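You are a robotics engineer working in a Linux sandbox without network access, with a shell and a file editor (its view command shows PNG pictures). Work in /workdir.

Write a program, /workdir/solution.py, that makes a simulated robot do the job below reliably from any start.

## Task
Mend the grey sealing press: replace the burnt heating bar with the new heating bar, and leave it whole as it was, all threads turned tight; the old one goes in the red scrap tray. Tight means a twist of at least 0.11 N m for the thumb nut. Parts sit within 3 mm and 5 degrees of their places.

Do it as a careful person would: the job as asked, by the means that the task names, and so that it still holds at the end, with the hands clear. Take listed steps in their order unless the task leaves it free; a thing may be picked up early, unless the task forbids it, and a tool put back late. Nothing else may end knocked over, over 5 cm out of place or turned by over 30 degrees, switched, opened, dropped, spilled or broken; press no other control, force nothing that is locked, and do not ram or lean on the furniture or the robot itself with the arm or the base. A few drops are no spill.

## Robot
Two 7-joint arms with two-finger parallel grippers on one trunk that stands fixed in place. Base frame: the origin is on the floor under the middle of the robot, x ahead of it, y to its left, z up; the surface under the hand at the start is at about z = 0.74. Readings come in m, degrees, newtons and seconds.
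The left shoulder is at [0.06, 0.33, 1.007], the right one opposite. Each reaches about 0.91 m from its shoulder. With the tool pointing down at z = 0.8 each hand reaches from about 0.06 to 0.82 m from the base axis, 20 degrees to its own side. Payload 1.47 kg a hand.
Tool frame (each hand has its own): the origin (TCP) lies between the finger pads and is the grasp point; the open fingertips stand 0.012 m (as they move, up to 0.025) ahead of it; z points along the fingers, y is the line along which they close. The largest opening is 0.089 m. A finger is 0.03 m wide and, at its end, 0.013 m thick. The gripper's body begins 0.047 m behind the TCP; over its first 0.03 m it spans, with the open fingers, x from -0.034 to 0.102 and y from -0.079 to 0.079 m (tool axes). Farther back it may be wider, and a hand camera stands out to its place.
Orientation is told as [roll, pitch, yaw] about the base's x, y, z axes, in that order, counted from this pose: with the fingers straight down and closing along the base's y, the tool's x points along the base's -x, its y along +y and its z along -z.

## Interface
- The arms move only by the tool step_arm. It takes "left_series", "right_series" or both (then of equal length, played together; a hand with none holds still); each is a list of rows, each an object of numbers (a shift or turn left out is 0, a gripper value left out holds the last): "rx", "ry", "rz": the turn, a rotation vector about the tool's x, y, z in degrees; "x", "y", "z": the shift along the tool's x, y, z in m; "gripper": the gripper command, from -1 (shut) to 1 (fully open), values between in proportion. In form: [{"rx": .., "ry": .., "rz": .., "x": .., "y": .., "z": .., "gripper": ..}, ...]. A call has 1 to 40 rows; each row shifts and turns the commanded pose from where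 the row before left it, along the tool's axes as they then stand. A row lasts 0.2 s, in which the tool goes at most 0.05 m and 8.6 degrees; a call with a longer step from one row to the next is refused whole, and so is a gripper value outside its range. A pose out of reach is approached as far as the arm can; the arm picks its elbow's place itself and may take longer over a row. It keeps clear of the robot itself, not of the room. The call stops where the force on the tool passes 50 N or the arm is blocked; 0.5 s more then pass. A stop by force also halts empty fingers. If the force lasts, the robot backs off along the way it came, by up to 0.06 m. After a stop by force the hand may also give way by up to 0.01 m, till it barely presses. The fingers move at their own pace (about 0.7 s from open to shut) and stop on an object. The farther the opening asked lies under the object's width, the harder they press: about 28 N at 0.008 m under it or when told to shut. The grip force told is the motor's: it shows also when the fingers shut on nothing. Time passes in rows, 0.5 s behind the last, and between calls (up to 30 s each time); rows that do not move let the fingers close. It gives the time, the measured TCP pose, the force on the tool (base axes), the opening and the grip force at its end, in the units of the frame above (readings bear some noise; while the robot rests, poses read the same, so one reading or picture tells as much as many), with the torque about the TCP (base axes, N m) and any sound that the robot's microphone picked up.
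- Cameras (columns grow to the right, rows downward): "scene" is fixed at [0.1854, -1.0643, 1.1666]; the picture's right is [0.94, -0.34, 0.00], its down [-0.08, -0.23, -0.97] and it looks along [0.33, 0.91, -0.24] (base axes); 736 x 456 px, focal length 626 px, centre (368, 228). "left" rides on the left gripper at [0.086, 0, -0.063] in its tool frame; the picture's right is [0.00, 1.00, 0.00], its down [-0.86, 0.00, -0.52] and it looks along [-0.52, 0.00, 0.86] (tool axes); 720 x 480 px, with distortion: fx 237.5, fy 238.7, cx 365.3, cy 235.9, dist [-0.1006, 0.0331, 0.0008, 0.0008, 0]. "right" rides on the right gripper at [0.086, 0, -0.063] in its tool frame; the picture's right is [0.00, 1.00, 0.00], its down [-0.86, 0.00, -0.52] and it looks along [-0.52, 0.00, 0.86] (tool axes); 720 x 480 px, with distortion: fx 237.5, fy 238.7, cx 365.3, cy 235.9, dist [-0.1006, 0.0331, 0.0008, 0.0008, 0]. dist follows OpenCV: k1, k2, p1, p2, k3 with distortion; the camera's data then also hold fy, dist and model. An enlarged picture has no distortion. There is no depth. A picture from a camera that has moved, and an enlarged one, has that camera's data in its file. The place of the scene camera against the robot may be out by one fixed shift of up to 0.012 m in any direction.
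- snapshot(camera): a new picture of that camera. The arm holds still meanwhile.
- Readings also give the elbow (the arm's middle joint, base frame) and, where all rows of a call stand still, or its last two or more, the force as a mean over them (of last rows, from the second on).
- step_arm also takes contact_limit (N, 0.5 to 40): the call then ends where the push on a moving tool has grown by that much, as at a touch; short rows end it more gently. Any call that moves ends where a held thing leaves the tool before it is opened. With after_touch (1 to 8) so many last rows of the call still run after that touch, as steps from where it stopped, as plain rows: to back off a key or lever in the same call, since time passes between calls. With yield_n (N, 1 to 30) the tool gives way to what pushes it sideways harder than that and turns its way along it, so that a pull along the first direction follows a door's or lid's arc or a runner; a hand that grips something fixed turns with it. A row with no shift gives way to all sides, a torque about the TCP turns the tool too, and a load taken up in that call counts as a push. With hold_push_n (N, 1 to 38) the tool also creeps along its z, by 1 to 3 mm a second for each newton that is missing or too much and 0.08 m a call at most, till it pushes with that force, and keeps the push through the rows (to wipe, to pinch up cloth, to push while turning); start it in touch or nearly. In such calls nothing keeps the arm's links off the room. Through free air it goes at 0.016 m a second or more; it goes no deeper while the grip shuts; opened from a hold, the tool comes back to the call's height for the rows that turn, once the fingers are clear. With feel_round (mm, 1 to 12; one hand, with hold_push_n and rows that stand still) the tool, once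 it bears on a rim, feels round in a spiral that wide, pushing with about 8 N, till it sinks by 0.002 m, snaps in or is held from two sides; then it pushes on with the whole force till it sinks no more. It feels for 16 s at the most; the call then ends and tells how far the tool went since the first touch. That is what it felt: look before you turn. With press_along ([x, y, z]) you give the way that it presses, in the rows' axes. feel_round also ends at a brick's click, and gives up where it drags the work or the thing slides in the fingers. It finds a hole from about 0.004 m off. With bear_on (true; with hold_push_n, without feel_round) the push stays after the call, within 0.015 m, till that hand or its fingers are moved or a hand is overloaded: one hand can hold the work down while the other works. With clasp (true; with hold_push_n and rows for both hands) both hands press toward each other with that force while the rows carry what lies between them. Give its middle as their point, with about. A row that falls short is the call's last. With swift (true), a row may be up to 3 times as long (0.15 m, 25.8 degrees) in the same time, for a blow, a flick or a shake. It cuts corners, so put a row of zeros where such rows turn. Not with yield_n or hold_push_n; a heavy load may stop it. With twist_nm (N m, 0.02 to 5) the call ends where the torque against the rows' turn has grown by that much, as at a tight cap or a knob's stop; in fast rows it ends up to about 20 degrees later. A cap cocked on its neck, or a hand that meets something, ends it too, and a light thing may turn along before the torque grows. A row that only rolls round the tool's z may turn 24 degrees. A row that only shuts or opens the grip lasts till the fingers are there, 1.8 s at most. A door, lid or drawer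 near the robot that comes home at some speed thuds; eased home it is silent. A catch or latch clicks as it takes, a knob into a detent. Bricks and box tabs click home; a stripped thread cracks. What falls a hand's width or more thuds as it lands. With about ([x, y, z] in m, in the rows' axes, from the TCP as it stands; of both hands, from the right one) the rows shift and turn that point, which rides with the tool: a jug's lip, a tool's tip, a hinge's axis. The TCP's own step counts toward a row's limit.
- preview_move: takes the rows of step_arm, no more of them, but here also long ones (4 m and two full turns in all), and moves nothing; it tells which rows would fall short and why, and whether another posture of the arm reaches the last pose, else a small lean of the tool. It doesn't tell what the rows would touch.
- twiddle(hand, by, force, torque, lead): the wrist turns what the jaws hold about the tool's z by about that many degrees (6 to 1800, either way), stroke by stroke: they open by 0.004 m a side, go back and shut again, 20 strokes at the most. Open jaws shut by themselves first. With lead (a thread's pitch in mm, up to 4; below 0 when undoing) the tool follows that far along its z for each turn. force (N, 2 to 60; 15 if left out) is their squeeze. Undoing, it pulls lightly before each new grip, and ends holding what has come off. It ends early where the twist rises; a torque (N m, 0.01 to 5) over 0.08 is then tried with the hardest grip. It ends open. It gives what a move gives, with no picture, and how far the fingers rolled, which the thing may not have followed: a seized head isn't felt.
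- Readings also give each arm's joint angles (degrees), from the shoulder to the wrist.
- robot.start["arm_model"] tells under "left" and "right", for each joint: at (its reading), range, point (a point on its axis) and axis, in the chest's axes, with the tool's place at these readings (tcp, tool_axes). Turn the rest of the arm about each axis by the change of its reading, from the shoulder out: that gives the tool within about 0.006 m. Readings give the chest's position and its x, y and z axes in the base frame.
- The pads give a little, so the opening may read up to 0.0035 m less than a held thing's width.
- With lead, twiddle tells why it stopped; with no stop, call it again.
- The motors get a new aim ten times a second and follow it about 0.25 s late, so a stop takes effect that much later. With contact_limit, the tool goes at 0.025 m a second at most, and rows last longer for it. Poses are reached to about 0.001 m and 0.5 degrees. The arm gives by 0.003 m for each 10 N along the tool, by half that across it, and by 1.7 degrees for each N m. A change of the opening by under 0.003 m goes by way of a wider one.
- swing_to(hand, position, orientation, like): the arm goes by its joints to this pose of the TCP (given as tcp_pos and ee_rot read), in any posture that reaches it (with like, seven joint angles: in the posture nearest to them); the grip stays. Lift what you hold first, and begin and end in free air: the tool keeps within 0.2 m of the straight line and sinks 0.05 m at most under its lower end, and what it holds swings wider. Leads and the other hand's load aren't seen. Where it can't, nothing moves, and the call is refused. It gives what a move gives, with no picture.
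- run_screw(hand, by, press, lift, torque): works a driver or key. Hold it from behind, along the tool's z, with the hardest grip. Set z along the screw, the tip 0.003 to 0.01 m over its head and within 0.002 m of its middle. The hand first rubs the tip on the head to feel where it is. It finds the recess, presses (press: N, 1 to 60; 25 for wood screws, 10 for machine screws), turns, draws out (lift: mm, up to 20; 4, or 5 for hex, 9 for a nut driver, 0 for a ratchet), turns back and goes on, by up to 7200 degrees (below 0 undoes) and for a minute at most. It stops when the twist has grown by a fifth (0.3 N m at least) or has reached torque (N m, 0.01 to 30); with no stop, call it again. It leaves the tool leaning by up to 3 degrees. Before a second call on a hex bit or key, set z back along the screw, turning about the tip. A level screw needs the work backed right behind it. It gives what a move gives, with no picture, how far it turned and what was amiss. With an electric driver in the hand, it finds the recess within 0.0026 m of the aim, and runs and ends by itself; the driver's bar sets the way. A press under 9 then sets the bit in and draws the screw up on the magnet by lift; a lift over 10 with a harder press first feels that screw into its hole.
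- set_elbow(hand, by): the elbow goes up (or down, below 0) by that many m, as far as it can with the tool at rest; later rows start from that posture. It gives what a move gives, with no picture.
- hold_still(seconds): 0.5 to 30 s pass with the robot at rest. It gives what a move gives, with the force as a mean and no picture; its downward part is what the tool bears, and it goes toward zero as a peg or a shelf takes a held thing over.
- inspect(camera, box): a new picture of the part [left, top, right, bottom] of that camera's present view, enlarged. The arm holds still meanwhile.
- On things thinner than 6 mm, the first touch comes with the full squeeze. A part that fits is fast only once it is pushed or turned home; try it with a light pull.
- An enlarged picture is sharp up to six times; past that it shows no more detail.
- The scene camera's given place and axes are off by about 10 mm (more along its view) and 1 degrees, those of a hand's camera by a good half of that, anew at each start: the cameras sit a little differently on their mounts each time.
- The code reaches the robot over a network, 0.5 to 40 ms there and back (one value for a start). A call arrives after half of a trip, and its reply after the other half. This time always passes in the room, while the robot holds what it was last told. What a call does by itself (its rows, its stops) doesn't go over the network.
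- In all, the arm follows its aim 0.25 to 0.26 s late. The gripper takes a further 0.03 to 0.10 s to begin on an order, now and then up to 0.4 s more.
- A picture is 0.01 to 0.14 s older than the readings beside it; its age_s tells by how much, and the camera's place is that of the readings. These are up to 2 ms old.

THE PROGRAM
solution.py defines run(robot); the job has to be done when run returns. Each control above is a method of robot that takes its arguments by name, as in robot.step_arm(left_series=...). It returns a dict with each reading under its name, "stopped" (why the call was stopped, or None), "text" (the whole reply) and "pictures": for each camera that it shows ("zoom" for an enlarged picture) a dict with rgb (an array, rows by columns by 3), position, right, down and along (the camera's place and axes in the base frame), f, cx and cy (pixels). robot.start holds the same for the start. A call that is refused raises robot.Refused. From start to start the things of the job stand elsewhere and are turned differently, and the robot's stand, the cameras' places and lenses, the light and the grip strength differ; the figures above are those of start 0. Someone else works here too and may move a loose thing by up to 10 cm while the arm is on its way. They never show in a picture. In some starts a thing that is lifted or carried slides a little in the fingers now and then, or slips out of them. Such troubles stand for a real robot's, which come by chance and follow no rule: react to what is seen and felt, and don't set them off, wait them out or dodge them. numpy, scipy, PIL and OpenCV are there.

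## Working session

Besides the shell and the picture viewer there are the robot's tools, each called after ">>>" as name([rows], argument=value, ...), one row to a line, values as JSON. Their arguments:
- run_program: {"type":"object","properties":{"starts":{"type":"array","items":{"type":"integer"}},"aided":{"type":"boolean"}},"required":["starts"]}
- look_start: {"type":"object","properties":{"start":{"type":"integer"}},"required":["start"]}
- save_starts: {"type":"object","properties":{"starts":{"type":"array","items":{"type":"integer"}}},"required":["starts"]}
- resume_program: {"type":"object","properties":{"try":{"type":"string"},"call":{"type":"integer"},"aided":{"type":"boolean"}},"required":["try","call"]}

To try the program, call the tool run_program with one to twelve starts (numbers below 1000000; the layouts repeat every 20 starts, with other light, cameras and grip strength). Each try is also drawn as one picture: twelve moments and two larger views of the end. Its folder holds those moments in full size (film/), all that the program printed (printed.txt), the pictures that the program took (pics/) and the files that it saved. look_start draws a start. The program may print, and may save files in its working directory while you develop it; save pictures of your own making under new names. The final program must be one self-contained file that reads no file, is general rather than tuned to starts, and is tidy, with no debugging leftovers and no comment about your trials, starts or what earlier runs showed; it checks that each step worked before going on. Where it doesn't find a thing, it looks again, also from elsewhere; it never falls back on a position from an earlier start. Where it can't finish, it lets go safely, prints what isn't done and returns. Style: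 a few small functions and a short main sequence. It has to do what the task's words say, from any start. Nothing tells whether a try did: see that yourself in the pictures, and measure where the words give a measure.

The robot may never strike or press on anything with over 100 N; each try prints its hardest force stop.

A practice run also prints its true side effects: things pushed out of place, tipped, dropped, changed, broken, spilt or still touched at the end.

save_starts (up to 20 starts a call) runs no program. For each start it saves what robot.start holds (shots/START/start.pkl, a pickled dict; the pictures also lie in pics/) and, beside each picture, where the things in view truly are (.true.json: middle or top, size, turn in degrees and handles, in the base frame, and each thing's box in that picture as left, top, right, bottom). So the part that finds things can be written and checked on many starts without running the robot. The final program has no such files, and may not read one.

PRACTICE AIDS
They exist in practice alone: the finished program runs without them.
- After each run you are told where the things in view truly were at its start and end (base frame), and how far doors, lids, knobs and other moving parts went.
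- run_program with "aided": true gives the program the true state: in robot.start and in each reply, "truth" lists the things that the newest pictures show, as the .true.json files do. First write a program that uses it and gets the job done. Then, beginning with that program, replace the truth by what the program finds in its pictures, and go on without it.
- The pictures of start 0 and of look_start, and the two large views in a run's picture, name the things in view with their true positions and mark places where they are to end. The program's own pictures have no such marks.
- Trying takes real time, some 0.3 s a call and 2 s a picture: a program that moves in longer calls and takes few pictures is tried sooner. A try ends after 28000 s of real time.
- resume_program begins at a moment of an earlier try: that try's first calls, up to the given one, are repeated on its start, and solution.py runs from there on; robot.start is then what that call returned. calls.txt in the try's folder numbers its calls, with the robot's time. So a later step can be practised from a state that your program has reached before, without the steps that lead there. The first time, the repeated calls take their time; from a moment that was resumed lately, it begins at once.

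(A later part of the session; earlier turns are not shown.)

```bash
cd /workdir; cat src/c_parts.py src/d_hand.py
```

```text
# ---------------------------------------------------------------- the parts

@dataclass(eq=False)
class Lie:
    """How a part looks when it has fallen on its side or back, in a frame under its middle."""
    roll: int  # from upright
    width: float
    contrast: float  # the likeness to expect of its marks
    marks: list


@dataclass(eq=False)
class Shape:
    """A part's looks and measures, in a frame at the middle of its underside whose x runs along it."""
    outlines: list  # edges to fit in close pictures
    marks: list  # a shade, points that have it and points that don't: to find the part in wide pictures
    sights: list  # x and radius of what the close pictures take in
    extent: tuple  # back, front, half width, height
    period: int = 180  # it looks the same after a turn by so many degrees
    trust: float = 0.8  # the agreement of its outlines that shows it to be there, upright
    width: float = 0.0  # between the fingers
    grip: float = 0.03  # the TCP's height when it is grasped
    play: float = 0.0  # on its seat
    lies: tuple = ()

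    def spine(self):
        back, front, half_width, _ = self.extent
        return lattice(np.linspace(back + half_width, front - half_width, 21), [0], [0])

    def flanks(self):
        back, front, half_width, _ = self.extent
        return lattice(np.linspace(back, front, 2 + int((front - back) / 0.02)), (-half_width, half_width), [0])

    def turns(self):
        return [pose(yaw=yaw) for yaw in range(0, 360, self.period)]

    def misfit(self, frame, goal):
        """How far its ends are from where they should be."""
        tips = self.spine()[[0, -1]]
        gaps = [carried(frame @ turn, tips) - carried(goal, tips) for turn in self.turns()]
        return np.linalg.norm(gaps, axis=-1).max(axis=1).min()


@dataclass(eq=False)
class Part:
    name: str
    shape: Shape
    levels: tuple  # the heights at which it may stand
    support: "Part" = None  # what it belongs on in the end
    place: np.ndarray = None  # and where, in the frame of that
    frame: np.ndarray = None  # where it was last seen
    lie: Lie = None  # how it lay then, if not upright
    parking: np.ndarray = None  # where it is to lie meanwhile
    tried: tuple = ()  # where the fingers have been at it since it was last picked up
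    raked: tuple = ()  # its frame and lie before the stroke that was to shift it, if that was the last thing done

    def seat(self):
        return self.support.frame @ self.place

    def goal(self):
        return self.seat() if self.parking is None else self.parking

    def aloft(self):
        """Whether it lies on the press, or on something else that is high."""
        return self.frame[2, 3] > TABLE + 0.02

    def opening(self):
        return (self.lie or self.shape).width + 0.014

    def repeats(self, at):
        """How often about the same pose has been tried."""
        return sum(np.linalg.norm((at - old)[:3, 3]) < 0.005 and abs(at[:, 0] @ old[:, 0]) > 0.9 for old in self.tried)


def corners(frame, extent):
    back, front, half_width, height = extent
    return carried(frame, lattice((back, front), (-half_width, half_width), (0, height)))


def spot(x, radius, margin, z):
    return "brass", ring(x, radius, z, 6), ring(x, radius + margin, z, 10)


def eyelet(x):
    return "brass", ring(x, 0.003, 0.009, 6), lattice(np.linspace(0.6 * x, 0.88 * x, 4), [0], [0.009])


def strip(shade, back, front, y, z):
    xs = np.linspace(back + 0.005, front - 0.005, 7)
    beside = lattice(xs, (-y - 0.008, y + 0.008), [z])
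    beyond = lattice((back - 0.008, front + 0.008), np.linspace(-y, y, 5), [z])
    return shade, lattice(xs, (0.005 - y, y - 0.005), [z]), np.vstack([beside, beyond])


def band(shade, back, front, y, z, middle=0.0):
    """Like a strip, but with its points close to the edges."""
    xs, ys = np.linspace(back + 0.003, front - 0.003, 7), middle + y * np.array([-0.6, 0.6])
    beside = lattice(xs, (middle - y - 0.004, middle + y + 0.004), [z])
    beyond = lattice((back - 0.005, front + 0.005), ys, [z])
    return shade, lattice(xs, ys, [z]), np.vstack([beside, beyond])


def joined(mark, on, off):
    return mark[0], np.vstack([mark[1], on]), np.vstack([mark[2], off])


BODY = 0.792  # the top of the press's body, whose frame lies there, with x toward the forks
PIN, STUD, FORK = 0.082, 0.116, 0.17  # along the press
NUT_TIGHT, NUT_LOOSE, ARM_SEAT = 0.003, 0.008, 0.012  # above the body
HANDLE, KNURL = dict(wall=0.008, rounding=0.0087), dict(wall=0.0102, rounding=0.0007)
TABS = (-0.122, -0.108, 0.108, 0.122)  # along the cover
NUT_FLANK = np.vstack([lattice((-0.004, 0, 0.004), (-0.0098, 0.0098), [0.011]),  # knurls and collar, seen from the side
                       lattice([0.0095], (-0.006, 0, 0.006), [0.011])])
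NUT_SURROUNDS = (np.vstack([lattice((-0.0095, 0.0155), (-0.007, 0, 0.007), [0.011]),
                            lattice([0.0105], (-0.011, 0.011), [0.011])]), lattice([0], (-0.015, 0.015), [0.011]))

ARM = Shape(
    outlines=[sides("black", -0.135, -0.07, 0.01, 0.0371, **HANDLE),
              ends("black", -0.141, -0.064, 0.009, 0.0371, **HANDLE)],
    marks=[strip("black", -0.147, -0.057, 0.018, 0.04),
           ("green", lattice(np.linspace(-0.03, 0.12, 8), (-0.006, 0.006), [0.033]), ring(-0.2, 0.02, 0.033, 8))],
    sights=[(-0.1, 0.055)], extent=(-0.15, 0.185, 0.019, 0.045), period=360, trust=0.72, width=0.031, grip=0.034,
    lies=(Lie(180, 0.036, 0.7, [band("black", -0.148, -0.11, 0.018, 0.015), band("red", -0.095, 0.095, 0.0095, 0.042)]),
          *(Lie(90 * side, 0.039, 0.6, [band("black", -0.148, -0.057, 0.014, 0.028, -side * 0.01),
                                        band("green", -0.05, 0.185, 0.012, 0.03, -side * 0.005)]) for side in (-1, 1))))
COVER = Shape(
    outlines=[sides("cloth", -0.093, 0.093, 0.0115, 0.0117), ends("cloth", -0.0978, 0.0978, 0.009, 0.0117)],
    marks=[strip("cloth", -0.098, 0.098, 0.012, 0.012)],
    sights=[(-0.085, 0.035), (0.085, 0.035)], extent=(-0.129, 0.129, 0.013, 0.012),
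    trust=0.88, width=0.0253, grip=0.0275, play=0.0015,
    lies=(Lie(180, 0.025, 0.95, [band("cloth", -0.096, 0.096, 0.009, 0.007)]),
          Lie(90, 0.012, 0.5, [joined(band("pale", -0.098, 0.098, 0.006, 0.025),
                                      lattice(TABS, [0.0048], [0.024]), lattice(TABS, [-0.0048], [0.024]))])))
NEW_BAR, OLD_BAR = (Shape(
    outlines=[circle("brass", x, 0.005, 0.0094) for x in (-PIN, PIN)],
    marks=[eyelet(-PIN), eyelet(PIN), strip(shade, -0.07, 0.07, 0.008, 0.009)],
    sights=[(-PIN, 0.02), (PIN, 0.02)], extent=(-0.092, 0.092, 0.007, 0.009), width=0.0139, grip=0.027, play=0.001,
    lies=(Lie(90, 0.014, contrast, [band(shade, -0.092, 0.092, 0.006, 0.011)]),))
    for shade, contrast in (("pale", 0.6), ("brown", 0.8)))
NUT = Shape(
    outlines=[circle("brass", 0, 0.0106, 0.0148, **KNURL)],
    marks=[spot(0, 0.006, 0.016, 0.012)],
    sights=[(0, 0.025)], extent=(-0.012, 0.012, 0.012, 0.016), period=10, trust=0.65, width=0.0225, grip=0.0315,
    lies=(Lie(180, 0.023, 0.8, [("brass", ring(0, 0.01, 0.006, 16), ring(0, 0.0155, 0.006, 16))]),
          Lie(90, 0.023, 0.8, [("brass", NUT_FLANK, around) for around in NUT_SURROUNDS])))
TRAY = Shape(
    outlines=[sides("red", -0.105, 0.105, 0.0424, 0.021, wall=0.016),
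              ends("red", -0.1224, 0.1224, 0.028, 0.021, wall=0.016)],
    marks=[strip("red", -0.125, 0.125, 0.046, 0.015)],
    sights=[(-0.085, 0.07), (0.085, 0.07)], extent=(-0.123, 0.123, 0.043, 0.022))
PINS = Shape(  # what shows where the press stands when it is bare
    outlines=[circle("brass", x, 0.002, 0.006, wall=0.006) for x in (-PIN, PIN)],
    marks=[spot(x, 0.001, 0.007, 0.003) for x in (-PIN, PIN)],
    sights=NEW_BAR.sights, extent=NEW_BAR.extent)
CLOTH = Shape(  # when its cover is on, one end of which a nut may hide
    outlines=[COVER.outlines[0], lines("cloth", [[(0.0978, -0.009, 0.0117), (0.0978, 0.009, 0.0117)]])],
    marks=COVER.marks, sights=COVER.sights, extent=COVER.extent, play=COVER.play)
NUTS = Shape(  # and when its nuts are on
    outlines=[circle("brass", x, 0.0106, NUT_TIGHT + 0.0148, **KNURL) for x in (-STUD, STUD)],
    marks=[spot(x, 0.006, 0.016, NUT_TIGHT + 0.012) for x in (-STUD, STUD)],
    sights=[(-STUD, 0.025), (STUD, 0.025)], extent=COVER.extent)
PRESS_BLOCKS = ((-0.148, 0.187, 0.041, 0), (-0.11, -0.09, 0.047, -0.015),  # body, knob
                (0.157, 0.187, 0.028, 0.047),  # forks
                (-0.119, -0.113, 0.003, 0.012), (0.113, 0.119, 0.003, 0.012))  # studs
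CARD, TRAY_FLOOR = (-0.06, 0.06, 0.025, 0.012), (-0.118, 0.118, 0.038, 0.004)


# ---------------------------------------------------------------- the hands

class Trouble(Exception):
    """A step did not work."""


OPEN = 0.089
TIP = 0.0265  # the fingertips' reach past the TCP, when they are nearly shut
KNUCKLE = 0.058  # how far the fingers' links stand out to each side, just above the TCP
REACH = 0.705  # from the shoulder, level, at the height of travel
TRAVEL = 0.90  # the TCP's height at which the fingers clear everything on the bench
HOME_JOINTS = [-22, -31, 0, 130, 0, 81, -142]
TOOL_AXES = np.array([-1, 1, -1, -1, 1, -1])  # a hand's frame here has z up and x the way its camera looks
CAMERA_AXES = Rotation.from_matrix([[0, 0.8559, 0.5172], [1, 0, 0], [0, 0.5172, -0.8559]])
MOUNT = rigid([-0.086, 0, 0.063], CAMERA_AXES.as_matrix())
WIDE_BOX, FINGER_BOXES = (120, 0, 600, 320), ((20, 260, 350, 480), (380, 260, 710, 480))
FINGER_EDGES = np.array([  # the silhouette of one open finger, as its camera sees it
    [(-16.41, 51.11, 2.45), (-15.96, 51.36, -9.05)], [(-8.83, 57.82, 26.06), (-8.15, 58.2, 8.06)],
    [(-15.63, 51.18, -10.12), (-15.57, 46.99, -10.18)], [(-10.99, 44.56, -10.9), (10.99, 44.32, -10.43)],
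    [(13.86, 44.34, -6.0), (13.85, 44.33, 22.0)], [(-8.9, 70.98, 41.74), (-9.04, 64.12, 35.11)]]) / 1000
FINGERS = [lines("black", FINGER_EDGES), lines("black", FINGER_EDGES[:, ::-1] * [1, -1, 1])]


def gripper_underside(opening):
    """Points on what of a hand may meet things below it, in its frame."""
    along, pad = np.linspace(-0.015, 0.015, 4), opening / 2
    half = np.vstack([
        lattice(along, (pad - 0.007, pad, pad + 0.007), [-TIP]),  # fingertip, and its way in
        lattice(along, [pad + 0.014], [-0.017]),  # finger
        lattice((-0.01, 0.01), np.linspace(0.03, KNUCKLE, 4), [0.012]),  # links
        lattice((-0.007, 0.007), (0.07, 0.088), [0.044]), lattice((-0.025, 0.025), (0.01, 0.03, 0.05), [0.047]),  # body
        lattice((-0.108, -0.09, -0.07, 0.057), [0.015], [0.066]),  # camera
        lattice(4 * along, (0.02, 0.06), (0.14, 0.2))])  # wrist
    return np.vstack([half, half * [1, -1, 1]])


class Hand:
    def __init__(self, robot, side):
        self.robot, self.side, self.sign = robot, side, 1 if side == "left" else -1
        self.shoulder = np.array([0.06, 0.33 * self.sign])
        self.lens = robot.start["pictures"][side]
        self.mount, self.tint = MOUNT, None
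        self.part, self.held, self.thickness = None, None, None  # what it holds, its frame in the hand's, the opening
        self.read(robot.start)
        self.aim = self.pose

    def read(self, reply):
        position, angles, self.force, self.width, self.joints = (
            np.array(reply[f"{self.side}_{name}"])
            for name in ("tcp_pos", "ee_rot", "contact_force", "gripper_width", "joint angles"))
        self.pose = rigid(position, Rotation.from_euler("xyz", angles, degrees=True).as_matrix())

    def play(self, steps, **options):
        """Play steps (shift and rotation vector each); returns why they were stopped, if they were."""
        rows = [dict(zip(("x", "y", "z", "rx", "ry", "rz"), (np.r_[s[:3], np.degrees(s[3:])] * TOOL_AXES).tolist()))
                for s in steps]
        reply = self.robot.step_arm(**{f"{self.side}_series": rows}, **options)
        self.read(reply)
        for step in steps:
            self.aim = self.aim @ nudge(step)
        if reply["stopped"] or "hold_push_n" in options:
            self.aim = self.pose
        if self.part and self.width < 0.4 * self.thickness:
            lost, self.part, self.aim = self.part, None, self.pose
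            lost.frame = self.pose @ self.held
            raise Trouble(f"the {lost.name} slipped out of the {self.side} hand")
        return reply["stopped"]

    def grip(self, width):
        self.read(self.robot.step_arm(**{f"{self.side}_series": [{"gripper": 2 * width / OPEN - 1}]}))

    def shut_on(self, part):
        """Shut the fingers, and check that they have the part and nothing besides."""
        self.grip(0)
        width = (part.lie or part.shape).width
        if not (0.005 if part.lie else width - 0.004) < self.width < width + 0.004:
            raise Trouble(f"the fingers missed the {part.name}")

    def hold(self, part, frame):
        """Note that the fingers hold a part that has a frame."""
        self.part, self.thickness = part, self.width
        self.held = np.linalg.inv(rigid(self.pose[:3, 3], self.aim[:3, :3])) @ frame
        self.held[1, 3] = 0

    def rest(self):
        self.read(self.robot.hold_still(seconds=0.5))

    def slide(self, *targets, pace=0.04, roll=8.0, **options):
        """Go straight from pose to pose, by pace (m) or roll (degrees) a row; returns why it was stopped, if it was."""
        path = [self.aim]
        for target in targets:
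            way = between(path[-1], target)
            turn = roll if np.abs(way[:5]).max() < 1e-6 else min(roll, 8.0)
            path += stages(path[-1], target, pace, turn)
        steps = [between(a, b) for a, b in zip(path, path[1:])]
        for first in range(0, len(steps), 40):
            if stopped := self.play(steps[first:first + 40], **options):
                return stopped
        return None

    def go(self, *targets, **options):
        stopped = self.slide(*targets, **options)
        if stopped or np.linalg.norm(between(self.pose, targets[-1])[:3]) > 0.008:
            self.aim = self.pose
            raise Trouble(f"the {self.side} hand fell short: {stopped or 'out of reach'}")

    def settle(self, target, within=0.0005):
        """Go to a pose nearby, and take out what the joints' friction leaves."""
        for _ in range(6):
            self.go(target, pace=0.01)
            miss = between(self.pose, target)
            if max(np.abs(miss[:3]).max(), 0.1 * abs(miss[5])) < within:
                break
            self.aim = self.aim @ nudge(0.5 * between(self.aim, self.pose))

    def wind(self, frame):
        """A yaw, counted the way in which this wrist can turn far."""
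        return (self.sign * yaw_of(frame) + 30) % 360 - 30

    def span(self, points):
        """How far the arm stretches to have its wrist over points; far across the chest it needs more."""
        across = np.maximum(-self.sign * points[..., 1] - 0.18, 0)
        return np.linalg.norm(points[..., :2] - self.shoulder, axis=-1) + across

    def reach(self, frame):
        return self.span(carried(frame, 0.2 * UP))

    def nearest(self, frame):
        """A pose, drawn toward the shoulder till it is in easy reach."""
        return pose(*unit(self.shoulder - frame[:2, 3]) * max(0, self.reach(frame) + 0.015 - REACH)) @ frame

    def reaches(self, frame):
        return self.reach(frame) < REACH + 0.03

    def strain(self, frame):
        reach = self.reach(frame)
        return max(reach, 0.7 - reach) + (not self.reaches(frame)) + abs(self.wind(frame) - 80) / 4000

    def rise(self):
        if (height := TRAVEL - self.aim[2, 3]) > 0.005:
            self.go(pose(z=height / 2) @ self.aim, self.nearest(pose(z=height) @ self.aim), pace=0.02)

    def route(self, target):
        """Poses that lead to a target and make wide turns well short of what stands behind the press."""
        first, last = (np.array([min(end[0, 3], 0.5), *end[1:3, 3], self.wind(end)]) for end in (self.aim, target))
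        turn = abs(last[3] - first[3])
        stations = np.linspace(first, last, 2 + int(turn / 150)) if turn > 30 else []
        return [pose(x, y, z, self.sign * wind) for x, y, z, wind in stations] + [target]

    def travel(self, target):
        """Rise and cross over to above a pose."""
        self.rise()
        target = self.nearest(pose(z=max(0, TRAVEL - target[2, 3])) @ target)
        if np.linalg.norm(between(self.aim, target)) > 0.005:
            self.go(*self.route(target))
            self.aim = self.aim @ nudge(0.3 * between(self.aim, self.pose))

    def withdraw(self):
        """Go aside, and there bring back an elbow that has wandered."""
        home = pose(0.36, 0.45 * self.sign, 1.06, 60 * self.sign)
        try:
            self.travel(home)
        except Trouble:  # a joint at its end may keep the hand from turning
            self.slide(*(rigid([*end[:2, 3], home[2, 3]], self.aim[:3, :3]) for end in (self.aim, home)))
        if abs(self.joints[2]) > 20 or np.linalg.norm(between(self.pose, home)) > 0.1:
            try:
                self.read(self.robot.swing_to(hand=self.side, position=home[:3, 3].tolist(),
                                              orientation=[0, 0, yaw_of(home)], like=HOME_JOINTS))
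            except self.robot.Refused:
                self.read(self.robot.set_elbow(hand=self.side, by=-0.15))
            self.aim = self.pose

    def picture(self, box):
        picture = self.robot.inspect(camera=self.side, box=[int(side) for side in box])["pictures"]["zoom"]
        axes = Rotation.from_matrix(np.column_stack([picture[name] for name in ("right", "down", "along")]))
        self.pose = rigid(self.pose[:3, 3], axes.as_matrix() @ MOUNT[:3, :3].T)
        return picture

    def calibrate(self, station):
        """Find how the camera sits on the hand from its open fingers, seen against two backgrounds."""
        pictures = [self.picture(box) for box in FINGER_BOXES]
        self.travel(station)
        self.rest()
        self.tint = bench_colour(self.picture(WIDE_BOX)["rgb"])
        views = [View(picture, MOUNT, self.tint) for picture in pictures + [self.picture(box) for box in FINGER_BOXES]]
        fingers = pose()
        for reach in (0.012, 0.002):
            fingers = fit(FINGERS, views, fingers, [0.01] * 3 + [2] * 3, reach)
        if agreement(FINGERS, fingers, views) < 0.75:
            raise Trouble(f"the {self.side} camera does not make out its fingers")
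        self.mount = np.linalg.inv(fingers) @ MOUNT

    def view(self, box):
        """An enlarged picture of a box of the camera's view, with what the gripper hides marked."""
        view = View(self.picture(box), self.pose @ self.mount, self.tint)
        pad, tip = self.width / 2, 0.027 - 22 * (self.width / 2) ** 2.36
        blocks = [lattice((-0.034, 0.1), (-0.06, 0.06), (0.047, 0.06))]
        for side in (-1, 1):
            blocks.append(lattice((-0.016, 0.016), (side * pad, side * (pad + 0.011)), (-tip, 0.047)))
            blocks.append(lattice((-0.016, 0.016), (side * (pad + 0.005), side * (pad + 0.03)), (0.037 - tip, 0.047)))
        for block in blocks:
            view.hide(carried(self.pose, block))
        return view

    def close_views(self, shape, frame, sights):
        """Enlarged views of places along a part."""
        self.rest()
        views = []
        for along, radius in sights:
            x, y, depth = carried(np.linalg.inv(self.pose @ self.mount) @ frame, [along, 0, shape.extent[3]])
            spread = (x * x + y * y) / depth ** 2
            scale = self.lens["f"] * (1 + self.lens["dist"][0] * spread + self.lens["dist"][1] * spread ** 2) / depth
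            half = np.clip(scale * radius * np.sqrt(1 + spread), 40, 240) * np.array([1.5, 1])
            middle = np.clip([self.lens["cx"] + scale * x, self.lens["cy"] + scale * y], half, [720, 480] - half)
            views.append(self.view([*(middle - half), *(middle + half)]))
        return views
```

```bash
cd /workdir; cat src/e_job.py
```

```text
# ---------------------------------------------------------------- the bench, and the room on it

TALL = TABLE + 0.1  # the height to allow for things that are not known
STATIONS = ((0.52, 0.2, 1.08, 0), (0.62, 0.17, 1.08, -90),  # where the left hand takes wide views; the right mirrors it
            (0.47, 0.12, 1.02, 0), (0.58, 0.26, 1.04, 0))


class Bench:
    """The two hands, and what is known of the things before them."""

    def __init__(self, robot):
        self.robot = robot
        self.hands = [Hand(robot, side) for side in ("left", "right")]
        self.press, self.tray = Part("press", NUTS, (BODY,)), Part("scrap tray", TRAY, (TABLE,))
        self.arm = Part("press arm", ARM, (BODY + ARM_SEAT, TABLE), self.press, pose(z=ARM_SEAT))
        self.nuts = [Part("thumb nut", NUT, (TABLE, BODY + NUT_LOOSE, BODY + NUT_TIGHT), self.press,
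                          pose(x, 0, NUT_LOOSE)) for x in (-STUD, STUD)]
        self.cover = Part("cloth cover", COVER, (TABLE, BODY), self.press, pose())
        self.new_bar = Part("new heating bar", NEW_BAR, (TABLE + CARD[3], TABLE, BODY), self.press, pose())
        self.old_bar = Part("burnt heating bar", OLD_BAR, (TABLE + TRAY_FLOOR[3], TABLE, BODY), self.tray,
                            pose(z=TRAY_FLOOR[3]))
        self.parts = [self.arm, *self.nuts, self.cover, self.new_bar, self.old_bar]
        self.views = {}
        self.grey = self.wood = self.bay = self.ground = None  # charts of the table

    def station(self, hand, number):
        x, y, z, yaw = STATIONS[number]
        return pose(x, y * hand.sign, z, yaw * hand.sign)

    def survey(self, number):
        """Wide views from both hands, kept until they are found to be out of date."""
        if number not in self.views:
            for hand in sorted(self.hands, key=lambda hand: hand.pose[2, 3]):
                hand.travel(self.station(hand, number))
                hand.rest()
            self.views[number] = [hand.view(WIDE_BOX) for hand in self.hands]
        return self.views[number]

    def make_way(self, hand):
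        for other in self.hands:
            if other is not hand or (abs(hand.joints[2]) > 45 and not hand.part):
                other.withdraw()

    def chart_table(self):
        """Chart the bare table and the press's own bay, which ends at a yellow line; anything else may be tall."""
        views, x, y = self.survey(0), GRID[..., 0], GRID[..., 1]
        self.grey, self.wood = bare_table(views)
        if self.grey.mean() < 0.05:
            raise Trouble("the cameras do not make out the bench")
        yellow = np.median(mean_shade("brass", views, GRID + UP * TABLE), axis=0) * (y[0] > 0)
        self.bay = y < y[0, yellow.argmax()]
        front, right = GRID[self.grey].min(axis=0)[:2]
        self.grey |= self.bay & (y > right) & (x > front + 0.015) & (x < self.press.frame[0, 3])
        flat = self.grey | self.wood | (x < front)
        for part, margin in ((self.press, 0.07), (self.tray, 0)):
            flat |= widened(covered(corners(part.frame, part.shape.extent)), margin) > 0
        self.ground = np.where(widened(flat, 0.02), TABLE, TALL)
        self.ground[covered(corners(self.new_bar.frame, CARD))] = TABLE + CARD[3]

    def strike_off(self, frame):
        """Note that a place is not the bare table that it was."""
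        for chart in (self.grey, self.wood):
            chart[distances(frame[:, 3]) < 0.03] = False

    def lookalikes(self, part):
        """The frames of the other parts that might be taken for a part."""
        strips = (self.cover, self.new_bar, self.old_bar)
        if part in strips:
            return [other.frame for other in strips if other is not part and not other.aloft()]
        return [other.frame for other in self.nuts if other is not part and part in self.nuts]

    def relief(self, without, unknown=TALL):
        """A chart of how high everything but one part stands."""
        chart = np.where(self.ground == TALL, unknown, self.ground)
        for extent in (TRAY.extent, TRAY_FLOOR):
            chart[covered(corners(self.tray.frame, extent))] = TABLE + extent[3]
        blocks = [(self.press.frame, extent) for extent in PRESS_BLOCKS]
        blocks += [(part.frame, part.shape.extent) for part in self.parts if part is not without]
        for frame, extent in blocks:
            chart = np.maximum(chart, covered(corners(frame, extent)) * (frame[2, 3] + extent[3]))
        return chart


def crowding(relief, frames, points):
    """How many of its points lie inside something, for a frame or for each in an array of frames."""
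    points = points @ np.swapaxes(frames[..., :3, :3], -1, -2) + frames[..., None, :3, 3]
    return np.sum(read_off(relief, points) > points[..., 2] + 0.004, axis=-1)


def choose_parking(bench, part, start, hands):
    """A frame near a start where one of some hands can lay a part down, and it is easy to take up again."""
    shape, relief = part.shape, bench.relief(part)
    free = (relief == TABLE) & ((bench.grey | bench.wood) if part is bench.arm else widened(bench.grey, 0.006) > 0)
    for other in bench.parts:
        if other is not part and other.parking is not None:
            free &= ~covered(corners(other.parking, other.shape.extent))
    room, underside = clearance(free), gripper_underside(shape.width + 0.02)
    needs = ((room - 0.004, np.vstack([shape.flanks(), underside[underside[:, 2] == -0.017]])),
             (clearance(relief < TABLE + 0.035) - 0.006, underside[np.abs(underside[:, 1]) == KNUCKLE]))
    at_hand, handy = (np.any([hand.span(GRID) < REACH - 0.02 for hand in group], axis=0)
                      for group in (hands, in_reach(bench.hands, part.seat())))
    allowed = at_hand & (widened(~bench.bay, 0.09) == 0) & (distances(carried(bench.press.frame, [FORK, 0, 0])) > 0.13)
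    x, front = GRID[..., 0], GRID[bench.grey][:, 0].min()
    cost = distances(start[:, 3]) + 8 * np.maximum(x - 0.62, 0) + 4 * np.maximum(front + 0.1 - x, 0) + 2 * ~handy

    def score(yaw):
        turn = pose(yaw=yaw)
        spares = np.array([spare for chart, points in needs for spare in shifted(chart, carried(turn, points))])
        twist = max(abs(hand.wind(turn) - hand.wind(start)) for hand in hands)
        merit = 15 * np.minimum(spares.min(axis=0), 0.025) - np.sum(spares < 0, axis=0) - cost - (twist / 400) ** 2
        return np.where(allowed & free, merit, -np.inf)

    merit, frame = best_frame(score, range(0, 360, 5), TABLE)
    if merit == -np.inf:
        raise Trouble(f"there is no room to lay the {part.name} down")
    return frame


def in_reach(hands, frame):
    """The hands that reach a frame with ease, or else the nearest."""
    return [hand for hand in hands if hand.reach(frame) < REACH] or [min(hands, key=lambda hand: hand.reach(frame))]


# ---------------------------------------------------------------- finding things

LOOSE = (0.01, 0.01, 0.003, 1, 1, 5)  # by how much a part may be off from a guess, in m and degrees
FLAT = (0.01, 0.01, 0, 0, 0, 5)
IN_FINGERS = (0.001, 0.0005, 0.006, 0.3, 0.3, 0.5)
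FALLEN_LEVELS = (TABLE, TABLE + 0.012, TABLE + 0.03, BODY, BODY + 0.012)


def odds(bench, part, z, barred):
    """A chart that favours places near a part's last one, and rules out those where it can't be."""
    chart = -sum(distances(frame[:, 3]) < 0.02 for frame in barred if abs(frame[2, 3] - z) < 0.02)
    if part.frame is None:
        return chart
    if part.support:
        buried = -widened(-bench.relief(part), CELL) > z + 0.008
        afloat = widened(bench.relief(part, TABLE), part.shape.extent[1] / 2) < z - 0.02
        taken = sum(distances(frame[:, 3]) < 0.016 + part.shape.extent[1] / 4 for frame in bench.lookalikes(part))
        chart = chart - (buried | afloat) - taken
    return chart - np.interp(distances(part.frame[:, 3]), (0, 0.11, 0.22, 1), (0, 0.04, 0.28, 0.5))


def candidates(bench, part, views, fallen, barred):
    """For each way in which a part may stand or lie, its best score and place in wide views."""
    for lie in part.shape.lies if fallen else [None]:
        for z in FALLEN_LEVELS if fallen else part.levels[:1] if part.frame is None else part.levels:
            marks, contrast = (lie.marks, lie.contrast) if lie else (part.shape.marks, 1)
            yield *search(marks, part.shape.period, views, z, odds(bench, part, z, barred), contrast), lie


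def likeliest(bench, part, views, fallen):
    """The two frames at which wide views show a part best, upright or fallen, each with its lie."""
    barred = []
    for _ in range(2):
        score, frame, lie = max(candidates(bench, part, views, fallen, barred), key=lambda candidate: candidate[0])
        if score < 0.15:
            break
        if part.frame is not None:
            frame = min((frame @ turn for turn in part.shape.turns()), key=lambda f: abs(between(part.frame, f)[5]))
        yield frame, lie
        barred.append(frame)


def sightings(bench, part):
    """Where something like a part stands, lies or leans, as seen from one station after another."""
    for number in range(len(STATIONS)):
        views = bench.survey(number)
        yield from likeliest(bench, part, views, False)
        if part.support and part.frame is not None:
            yield from likeliest(bench, part, views, True)
            yield from ((frame, part.shape.lies[0]) for frame, _ in likeliest(bench, part, views, False))
    raise Trouble(f"the {part.name} is not to be found")


def grasp_for(hands, shape, *frames):
    """The hand that gets at a part most easily at all of these frames, and its upright pose for the first of them."""
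    def grasps(hand, frame):
        return sorted((levelled(frame) @ turn @ pose(z=shape.grip) for turn in shape.turns()), key=hand.strain)

    hand = min(hands, key=lambda hand: max(hand.strain(grasps(hand, frame)[0]) for frame in frames))
    return hand, grasps(hand, frames[0])[0]


def viewpoints(hand, shape, frame, height):
    """Poses for looking along a part: from the nearer side, from above and from the farther side."""
    grasp = grasp_for([hand], shape, frame)[1]
    above = hand.nearest(pose(*grasp[:2, 3], height, yaw_of(grasp)) @ pose(shape.sights[0][0] + 0.056))
    near, far = sorted((above @ pose(y=side * 0.06) for side in (-1, 1)), key=hand.reach)
    return hand.nearest(near), above, hand.nearest(far)


def look(bench, hand, shape, frame, sights, places):
    bench.make_way(hand)
    views = []
    for viewpoint in places:
        hand.travel(viewpoint)
        views += hand.close_views(shape, frame, sights)
    return views


def inspect(bench, hand, part, guess):
    """The exact frame of a part that stands upright near a guess, or None."""
    shape = part.shape
    views = look(bench, hand, shape, guess, shape.sights, viewpoints(hand, shape, guess, TRAVEL)[:2])
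    frame = best_fit(shape.outlines, views, guess, FLAT if part is bench.press else LOOSE)
    level = pose(*frame[:2, 3], min(part.levels, key=lambda z: abs(z - frame[2, 3])), yaw_of(frame))
    if shape.misfit(frame, level) < 0.002:
        frame = fit(shape.outlines, views, level, FLAT, 0.002)
    if shape is NUT and roughness(views, frame @ pose(z=shape.extent[3]), 0.007) > 0.05:  # only its top is plain
        return None
    return frame if frame[2, 3] > TABLE - 0.004 and agreement(shape.outlines, frame, views) > shape.trust else None


def peer(bench, hand, part, guess):
    """The frame and the lie of a part that lies anyhow near a guess; the lie is None where it isn't there."""
    shape, spine, relief = part.shape, part.shape.spine(), -widened(-bench.relief(part, TABLE), CELL)
    places = viewpoints(hand, shape, guess, TRAVEL + 0.03)
    views = look(bench, hand, shape, guess, [(0, shape.extent[1] + 0.03)], places)
    best = 0.75, guess, None
    for lie, yaw in itertools.product(shape.lies, (0, 180)):
        score, frame = home_in(lie.marks, views, guess @ pose(yaw=yaw), -spine[0, 0])
        gaps = carried(frame, spine)[:, 2] - read_off(relief, carried(frame, spine))
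        if score / lie.contrast > best[0] and np.mean(gaps < -0.008) < 0.6:
            frame = pose(z=-gaps.min() * (0 < gaps.min() < 0.016)) @ frame  # it must rest on something
            best = score / lie.contrast, frame if shape is not NUT else levelled(frame), lie
    return best[1:]


def locate(bench, part, hands, *goals):
    """Find a part where it was last seen, or else anywhere; returns the hand that found it."""
    bench.views.clear()
    for guess, lie in itertools.chain([(part.frame, part.lie)], part.raked, sightings(bench, part)):
        hand = grasp_for(hands, part.shape, guess, *goals)[0]
        if lie or hand.reach(guess) > REACH:
            hand = grasp_for(bench.hands, part.shape, guess)[0]
        if lie:
            guess, lie = peer(bench, hand, part, guess)
            if not lie:
                continue
        frame = inspect(bench, hand, part, guess)
        if any(part.shape.misfit(guess if frame is None else frame, other) < 0.009 + part.shape.extent[1] / 4
               for other in bench.lookalikes(part)):
            continue
        if frame is not None:
            if part is not bench.press or part.shape.misfit(frame, part.frame) > part.shape.play:
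                part.frame, part.lie = frame, None
            return hand
        if lie:
            part.frame, part.lie = guess, lie
            return hand


# ---------------------------------------------------------------- picking up and putting down

def close_in(hand, grasp, slack):
    """Go the last way to a grasp, by touch; the fingers may come to rest a little short of it."""
    if hand.slide(grasp, pace=0.004, contact_limit=6):
        if between(grasp, hand.pose)[2] > slack:
            raise Trouble("the fingers met something on their way")
        hand.go(hand.aim @ pose(z=0.002))


def reach_down(hand, grasp, opening):
    hand.travel(grasp)
    hand.grip(opening)
    hand.go(pose(z=0.025) @ grasp, pace=0.01, contact_limit=10)
    hand.settle(pose(z=0.025) @ grasp, 0.001)
    close_in(hand, grasp, 0.005)


def lift(hand):
    hand.go(pose(z=0.02) @ hand.aim, pace=0.003, contact_limit=14)


def let_go(hand):
    hand.part = None
    if hand.width < OPEN - 0.005:
        hand.grip(min(OPEN, max(hand.width + 0.012, 0.025)))
    hand.rise()
    hand.grip(OPEN)


def pick(bench, hand, part, grasp):
    """Take a part from where it was just seen, and lift it off its seat."""
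    bench.make_way(hand)
    if part in bench.nuts and not part.lie and any(apart(part.frame, nut.seat()) < 0.005 for nut in bench.nuts):
        unscrew(hand, part)
        hand.hold(part, hand.aim @ pose(z=BODY + NUT_LOOSE - NUT_GRIP))
    else:
        part.tried, part.raked = (*part.tried, grasp), ()
        reach_down(hand, grasp, part.opening())
        hand.shut_on(part)
        hand.hold(part, part.frame)
    lift(hand)
    part.tried = ()


def carry(bench, hand, target):
    """Take the held part to above a pose of the hand, no higher than it needs to clear what lies on the way."""
< truncated lines 304-350 >
...and])
    if hand.part.parking is not None:
        hand.part.parking = place
    put(bench, hand, place)


# ---------------------------------------------------------------- the thumb nuts

STROKE, STROKE_RISE = 130, 0.00029  # degrees, and what the thread gives for them
NUT_GRIP = BODY + 0.0395  # the TCP's height at a nut on its stud: the fingertips just clear the cover


def stroke_ends(hand, nut):
    """The hand's poses at a nut on its stud, turned fully clockwise and fully anticlockwise."""
    return [pose(*nut.frame[:2, 3], NUT_GRIP, 75 * hand.sign + way * STROKE / 2) for way in (-1, 1)]


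def grip_nut(hand, nut, at):
    if hand.width < 0.028:
        hand.grip(0.031)
    hand.go(at, roll=19)
    hand.shut_on(nut)


def comes_free(hand):
    """Pull lightly on what is gripped."""
    here = hand.aim
    hand.play([np.r_[0.002 * UP, 0, 0, 0]] * 2 + [np.zeros(6)] * 3)
    if hand.force[2] > -2.5 and hand.pose[2, 3] > here[2, 3] + 0.002:
        return True
    hand.go(here)
    return False


def unscrew(hand, nut):
    """Turn a nut till it is off its thread, and keep hold of it."""
    start, end = stroke_ends(hand, nut)
    reach_down(hand, start, 0.035)
    hand.settle(start)
    for count in range(30):
        grip_nut(hand, nut, start)
        hand.go(end, roll=15)
        if nut.frame[2, 3] + (count + 3) * STROKE_RISE > BODY + NUT_LOOSE and comes_free(hand):
            return
    raise Trouble("the thumb nut does not come off")


def screw_down(bench, hand, nut):
    """Run a nut down its stud, tighten it, and check that it bears the twist and sits low."""
    end, start = stroke_ends(hand, nut)
    reach_down(hand, pose(z=0.003) @ start, 0.035)
    hand.settle(pose(z=0.003) @ start)
    for count in range(30):
        rise, push = (0.003, 0.0015) if count < 3 else (0, 0)  # a push starts the thread
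        grip_nut(hand, nut, pose(z=rise) @ start)
        if push:
            hand.go(pose(z=rise - push) @ start)
        if hand.slide(pose(z=rise - push) @ end, roll=12, twist_nm=0.12):
            break
    for _ in range(4):
        grip_nut(hand, nut, start)
        stopped = hand.slide(start @ pose(yaw=-60), roll=2, twist_nm=0.19)
        if tight := stopped and abs(between(start, hand.pose)[5]) < np.radians(20):
            break
    let_go(hand)
    locate(bench, nut, [hand])
    if not tight or nut.frame[2, 3] > BODY + NUT_TIGHT + 0.002:
        raise Trouble("the thumb nut is not tight")


# ---------------------------------------------------------------- parts that have fallen

MEETING = pose(0.42, 0, 0.94)  # where the hands pass a part to each other
STAND_OFF = pose(z=0.18)
NUT_MIDDLE = 0.008


def holds(part):
    """The poses of a hand that takes a part, in the part's frame, each with its drawback."""
    if part.shape is not NUT:  # beside a wall, the hand takes the arm higher up, and leans to take a low part
        square = pose(z=part.shape.grip)
        if part.shape is ARM:
            others = [(pose(z=rise) @ square, 4 * rise) for rise in (0.006, 0.012)]
        else:
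            others = [(pose(z=0.1 * part.opening()) @ leaning(roll=lean) @ square, 0.2)
                      for lean in (-8, 8) if not part.aloft()]
        yaws = range(0, 360, 180 if part.lie else part.shape.period)
        return [(pose(along, yaw=yaw) @ hold, drawback + 3 * abs(along)) for hold, drawback in [(square, 0), *others]
                for along, yaw in itertools.product((0, -0.02, 0.02, -0.04, 0.04), yaws)]
    on_side = part.lie is not None and part.lie.roll == 90
    leans, offsets = (-20, -10, 0) if part.lie else (0,), (0, -0.006, 0.006, -0.011, 0.011)
    return [(pose(z=NUT_MIDDLE, yaw=yaw) @ leaning(pitch=lean) @ pose(offset, 0, NUT.grip - NUT_MIDDLE),
             on_side * abs(yaw) / 60 + lean / 100 + 80 * abs(offset))
            for yaw, lean, offset in itertools.product(range(-180, 180, 15), leans, offsets)]


def best_hold(hands, part, frame, relief):
    """The best way to take a part at a frame: how cramped it is, its drawback, the hand and its pose."""
    underside = gripper_underside(part.opening())
    ways = []
    for hold, drawback in holds(part):
        at = frame @ hold
        cramped = crowding(relief, at, underside) + 4 * part.repeats(at)
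        ways += [(cramped + 100 * (not hand.reaches(at)), drawback + hand.strain(at), hand, at) for hand in hands]
    return min(ways, key=lambda way: way[:2])


def touches(part, pull):
    """Poses of a hand, in a part's frame, from which to shift it by a pull, each with the fingers' opening."""
    back, front, _, height = part.shape.extent
    if part.shape is not ARM:  # drawn by its top
        yaws = range(0, 360, 30) if part.shape is NUT else (-90, 90)
        return [(pose(z=TIP + height - 0.005, yaw=yaw) @ pose(back), 0) for yaw in yaws for back in (-0.006, -0.012)]
    tugs = [(pose(x, 0, ARM.grip, yaw), part.opening()) for x in (back + 0.035, front - 0.025) for yaw in (0, 180)]
    behind = back - 0.025 if pull[0] > 0 else front + 0.025
    return tugs + [(pose(behind, 0, TIP + 0.016, yaw), 0) for yaw in (-90, 90) if abs(pull[1]) < 1e-6]


def plan_stroke(bench, part, relief):
    """The stroke that is likeliest to bring a part into the open: the hand, its opening, its first and last pose."""
    frame, spine = levelled(part.frame), part.shape.spine()
    wider, off_table = widened(relief, part.shape.extent[2] - 0.004), clearance(bench.grey | bench.wood) < 0.02
    grasps, fingers = np.array([hold for hold, _ in holds(part)]), gripper_underside(part.opening())
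    plans = []
    for pull in np.vstack([ring(0, length, 0, 16) for length in (0.015, 0.03, 0.05, 0.08, 0.12, 0.17)]):
        path = np.array([frame, *stages(frame, frame @ pose(*pull), 0.004, 1)])
        crossings = crowding(relief, path @ np.linalg.inv(frame) @ part.frame, spine)
        trouble = (0.03 * crowding(wider, path, spine).sum() + 2 * np.maximum(crossings - crossings[0], 0).sum()
                   + sum(min(crowding(chart, path[-1] @ grasps, fingers).min(), 8) for chart in (relief, wider))
                   + 20 * abs(np.linalg.norm(pull) - 0.03) + 100 * read_off(off_table, path[-1, :3, 3]))
        for touch, opening in touches(part, pull):
            way, underside = path @ touch, gripper_underside(opening)
            blocked = 4 * crowding(relief, way, underside).max() + 0.2 * crowding(wider, way, underside).max()
            plans += [(trouble + blocked + 4 * part.repeats(way[0]) + 10 * max(map(hand.strain, way[[0, -1]])),
                       hand, opening, way[0], way[-1]) for hand in bench.hands]
    return min(plans, key=lambda plan: plan[0])[1:]


def rake(bench, part, relief):
    """Shift a part out of a tight corner."""
    hand, opening, start, end = plan_stroke(bench, part, relief)
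    part.tried, part.raked = (*part.tried, start), ((part.frame, part.lie),)
    bench.make_way(hand)
    hand.travel(start)
    hand.grip(opening)
    hand.go(pose(z=0.035) @ start, pace=0.01, contact_limit=6)
    if hand.slide(start if part.shape is ARM else pose(z=-0.006) @ start, pace=0.002, contact_limit=3):
        hand.go(pose(z=0.002 if part.shape is ARM else -0.002) @ hand.aim)
    hand.grip(0)
    hand.slide(pose(*end[:2, 3], hand.aim[2, 3], yaw_of(end)), pace=0.004, contact_limit=10)
    part.frame = pose(*(hand.pose - start)[:2, 3]) @ part.frame
    hand.aim = hand.pose
    hand.grip(opening)
    hand.rise()
    hand.grip(OPEN)


def present(giver):
    """Hold a long part that lies on its side or back with its top toward the other hand; returns its frame there."""
    shape = giver.part.shape
    if abs(giver.width - shape.width) < 0.0025:
        roll, upright = 180, pose(z=shape.extent[3]) @ leaning(roll=180)
    else:
        roll = -90 if giver.part.lie.roll < 0 else 90
        upright = pose(z=shape.width / 2) @ leaning(roll=roll) @ pose(z=-giver.width / 2)
    facing = pose(yaw=180 * ((giver.held @ upright)[1, 2] * giver.sign > -0.5))
    giver.travel(MEETING @ facing)
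    giver.go(MEETING @ leaning(roll=-giver.sign * abs(roll) / 2) @ facing)
    return giver.aim @ giver.held @ upright


def back_off(hand):
    hand.part = None
    hand.grip(min(OPEN, hand.width + 0.02))
    hand.go(hand.aim @ STAND_OFF, levelled(hand.aim @ STAND_OFF))
    hand.grip(OPEN)
    hand.withdraw()


def hand_over(bench, giver):
    """Pass a fallen part to the other hand, which takes it from its top; returns that hand."""
    part, taker = giver.part, next(hand for hand in bench.hands if hand is not giver)
    frame = present(giver)
    along = between(frame, giver.aim)[0]
    grasp = frame @ pose(along + (0.05 if along < 0.01 else -0.05), 0, part.shape.grip, 180 * (frame[0, 0] > 0))
    taker.travel(levelled(grasp @ STAND_OFF))
    taker.grip(part.shape.width + 0.03)
    taker.go(grasp @ STAND_OFF, grasp @ pose(z=0.05))
    part.lie = None
    try:
        close_in(taker, grasp, 0.008)
        taker.shut_on(part)
        taker.hold(part, frame)
    finally:
        keeper, other = (taker, giver) if taker.part else (giver, taker)
        back_off(other)
        keeper.go(levelled(keeper.aim))
    return taker


def lay_aside(bench, hand, part):
    """Lay the held part on free table; one that has fallen is turned toward upright on the way."""
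    if part.lie and part.shape is NUT:
        lean = -np.degrees(np.arcsin(hand.aim[2, 0]))
        middle = carried(hand.held, NUT_MIDDLE * UP)
        hand.held = pose(*middle) @ leaning(pitch=-min(lean + 70, 60)) @ pose(z=-NUT_MIDDLE)
    elif part.lie and part is not bench.old_bar and part.frame[2, 3] < TABLE + 0.015:
        if min(part.frame[2, 2], hand.held[2, 2]) > 0.997:  # it lay flat, and is held square
            hand = hand_over(bench, hand)
    lay_down(bench, hand)


# ---------------------------------------------------------------- the job

ATTEMPTS, SHIFTS = 8, 8


def move(bench, part):
    """Bring a part to its goal, from wherever and however it lies; returns the hand that saw it there."""
    support = part.support if part.parking is None else None
    seated = support is bench.press
    within = 0.028 if not seated else 0.003 if part is bench.arm else 0.007
    for _ in range(SHIFTS):
        if support is bench.tray:
            locate(bench, support, bench.hands)
        hand = locate(bench, part, bench.hands, part.goal())
        upright = not part.lie or support is bench.tray
        down = not support or carried(part.frame, part.shape.spine())[:, 2].max() < part.seat()[2, 3] + within / 3
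        if upright and down and part.shape.misfit(part.frame, part.goal()) < within:
            return hand
        if upright and seated and not part.aloft():
            locate(bench, support, [hand])
            hand = locate(bench, part, bench.hands, part.goal())
        shift(bench, hand, part, seated)
    raise Trouble(f"the {part.name} is not in its place")


def shift(bench, hand, part, seated):
    """Take a part to its goal where that can be done in one go, or else to where it is easier to take."""
    relief = widened(bench.relief(part), CELL)
    cramped, _, _, grasp = best_hold([hand], part, part.frame, relief)
    square = not part.lie and grasp[:3, 2] @ part.frame[:3, 2] > 0.99
    direct = (square or part is bench.old_bar) and not (seated and part.aloft())
    if direct and (part.aloft() or not cramped) and hand.reaches(part.frame) and hand.reaches(part.goal()):
        pick(bench, hand, part, grasp)
        put(bench, hand, part.goal(), seated)
        return
    cramped, _, hand, grasp = best_hold(bench.hands, part, part.frame, relief)
    stuck = any(apart(frame, part.frame) < 0.005 for frame, _ in part.raked)
    if cramped and not stuck and not part.aloft():
        rake(bench, part, relief)
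    else:
        pick(bench, hand, part, grasp)
        lay_aside(bench, hand, part)


def empty_hands(bench):
    """Take the fingers off the work, and lay aside what a hand still holds."""
    for hand in sorted(bench.hands, key=lambda hand: hand.part is not None):
        if hand.part:
            bench.make_way(hand)
            lift(hand)
            lay_down(bench, hand)
        let_go(hand)


def persist(step, bench, *arguments):
    """Do a step, starting it afresh where it goes wrong."""
    for attempt in range(ATTEMPTS):
        try:
            if attempt:
                empty_hands(bench)
            return step(bench, *arguments)
        except (Trouble, bench.robot.Refused) as trouble:
            if attempt == ATTEMPTS - 1:
                raise
            print(f"{trouble}; trying again")


def note_press(bench):
    """Note where the parts are that are still on the press."""
    for nut in bench.nuts:
        nut.frame = nut.seat() @ pose(z=NUT_TIGHT - NUT_LOOSE)
    bench.cover.frame = bench.old_bar.frame = bench.press.frame


def plan_parking(bench, parts):
    for part in parts:
        part.parking = choose_parking(bench, part, part.frame, in_reach(bench.hands, part.frame))


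def look_round(bench):
    """Calibrate the cameras, find the press, the new bar and the tray, and plan where to lay parts down."""
    for hand in bench.hands:
        hand.calibrate(bench.station(hand, 0))
    bench.views.clear()
    for part in (bench.arm, bench.new_bar, bench.tray):
        part.frame = None
        part.frame = next(sightings(bench, part))[0]
    bench.press.frame = bench.arm.frame @ pose(z=-ARM_SEAT)
    note_press(bench)
    bench.chart_table()
    plan_parking(bench, [bench.cover, bench.arm])


def look_again(bench):
    """With the arm off, measure where the press stands, and plan where to lay the other parts."""
    for part in (bench.tray, bench.press):
        locate(bench, part, bench.hands)
    note_press(bench)
    plan_parking(bench, [bench.cover, *bench.nuts])


def refit(bench, part, landmarks):
    """Put a part on the press, whose place is told by what is uppermost on it by then."""
    part.parking, bench.press.shape = None, landmarks
    hand = move(bench, part)
    if part.shape is NUT:
        screw_down(bench, hand, part)


def mend(bench):
    persist(look_round, bench)
    persist(move, bench, bench.arm)
    persist(look_again, bench)
    for part in (*bench.nuts, bench.cover, bench.old_bar):
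        persist(move, bench, part)
    persist(refit, bench, bench.new_bar, PINS)
    persist(refit, bench, bench.cover, NEW_BAR)
    for nut in bench.nuts:
        persist(refit, bench, nut, CLOTH)
    persist(refit, bench, bench.arm, NUTS)


def clear_hands(bench):
    empty_hands(bench)
    for hand in bench.hands:
        hand.withdraw()


def run(robot):
    bench = Bench(robot)
    try:
        mend(bench)
        print("The press is mended, and the burnt bar is in the scrap tray.")
    except (Trouble, robot.Refused) as trouble:
        print(f"The press is not mended: {trouble}.")
    try:
        persist(clear_hands, bench)
    except (Trouble, robot.Refused) as trouble:
        print(f"The hands are not clear: {trouble}.")
```

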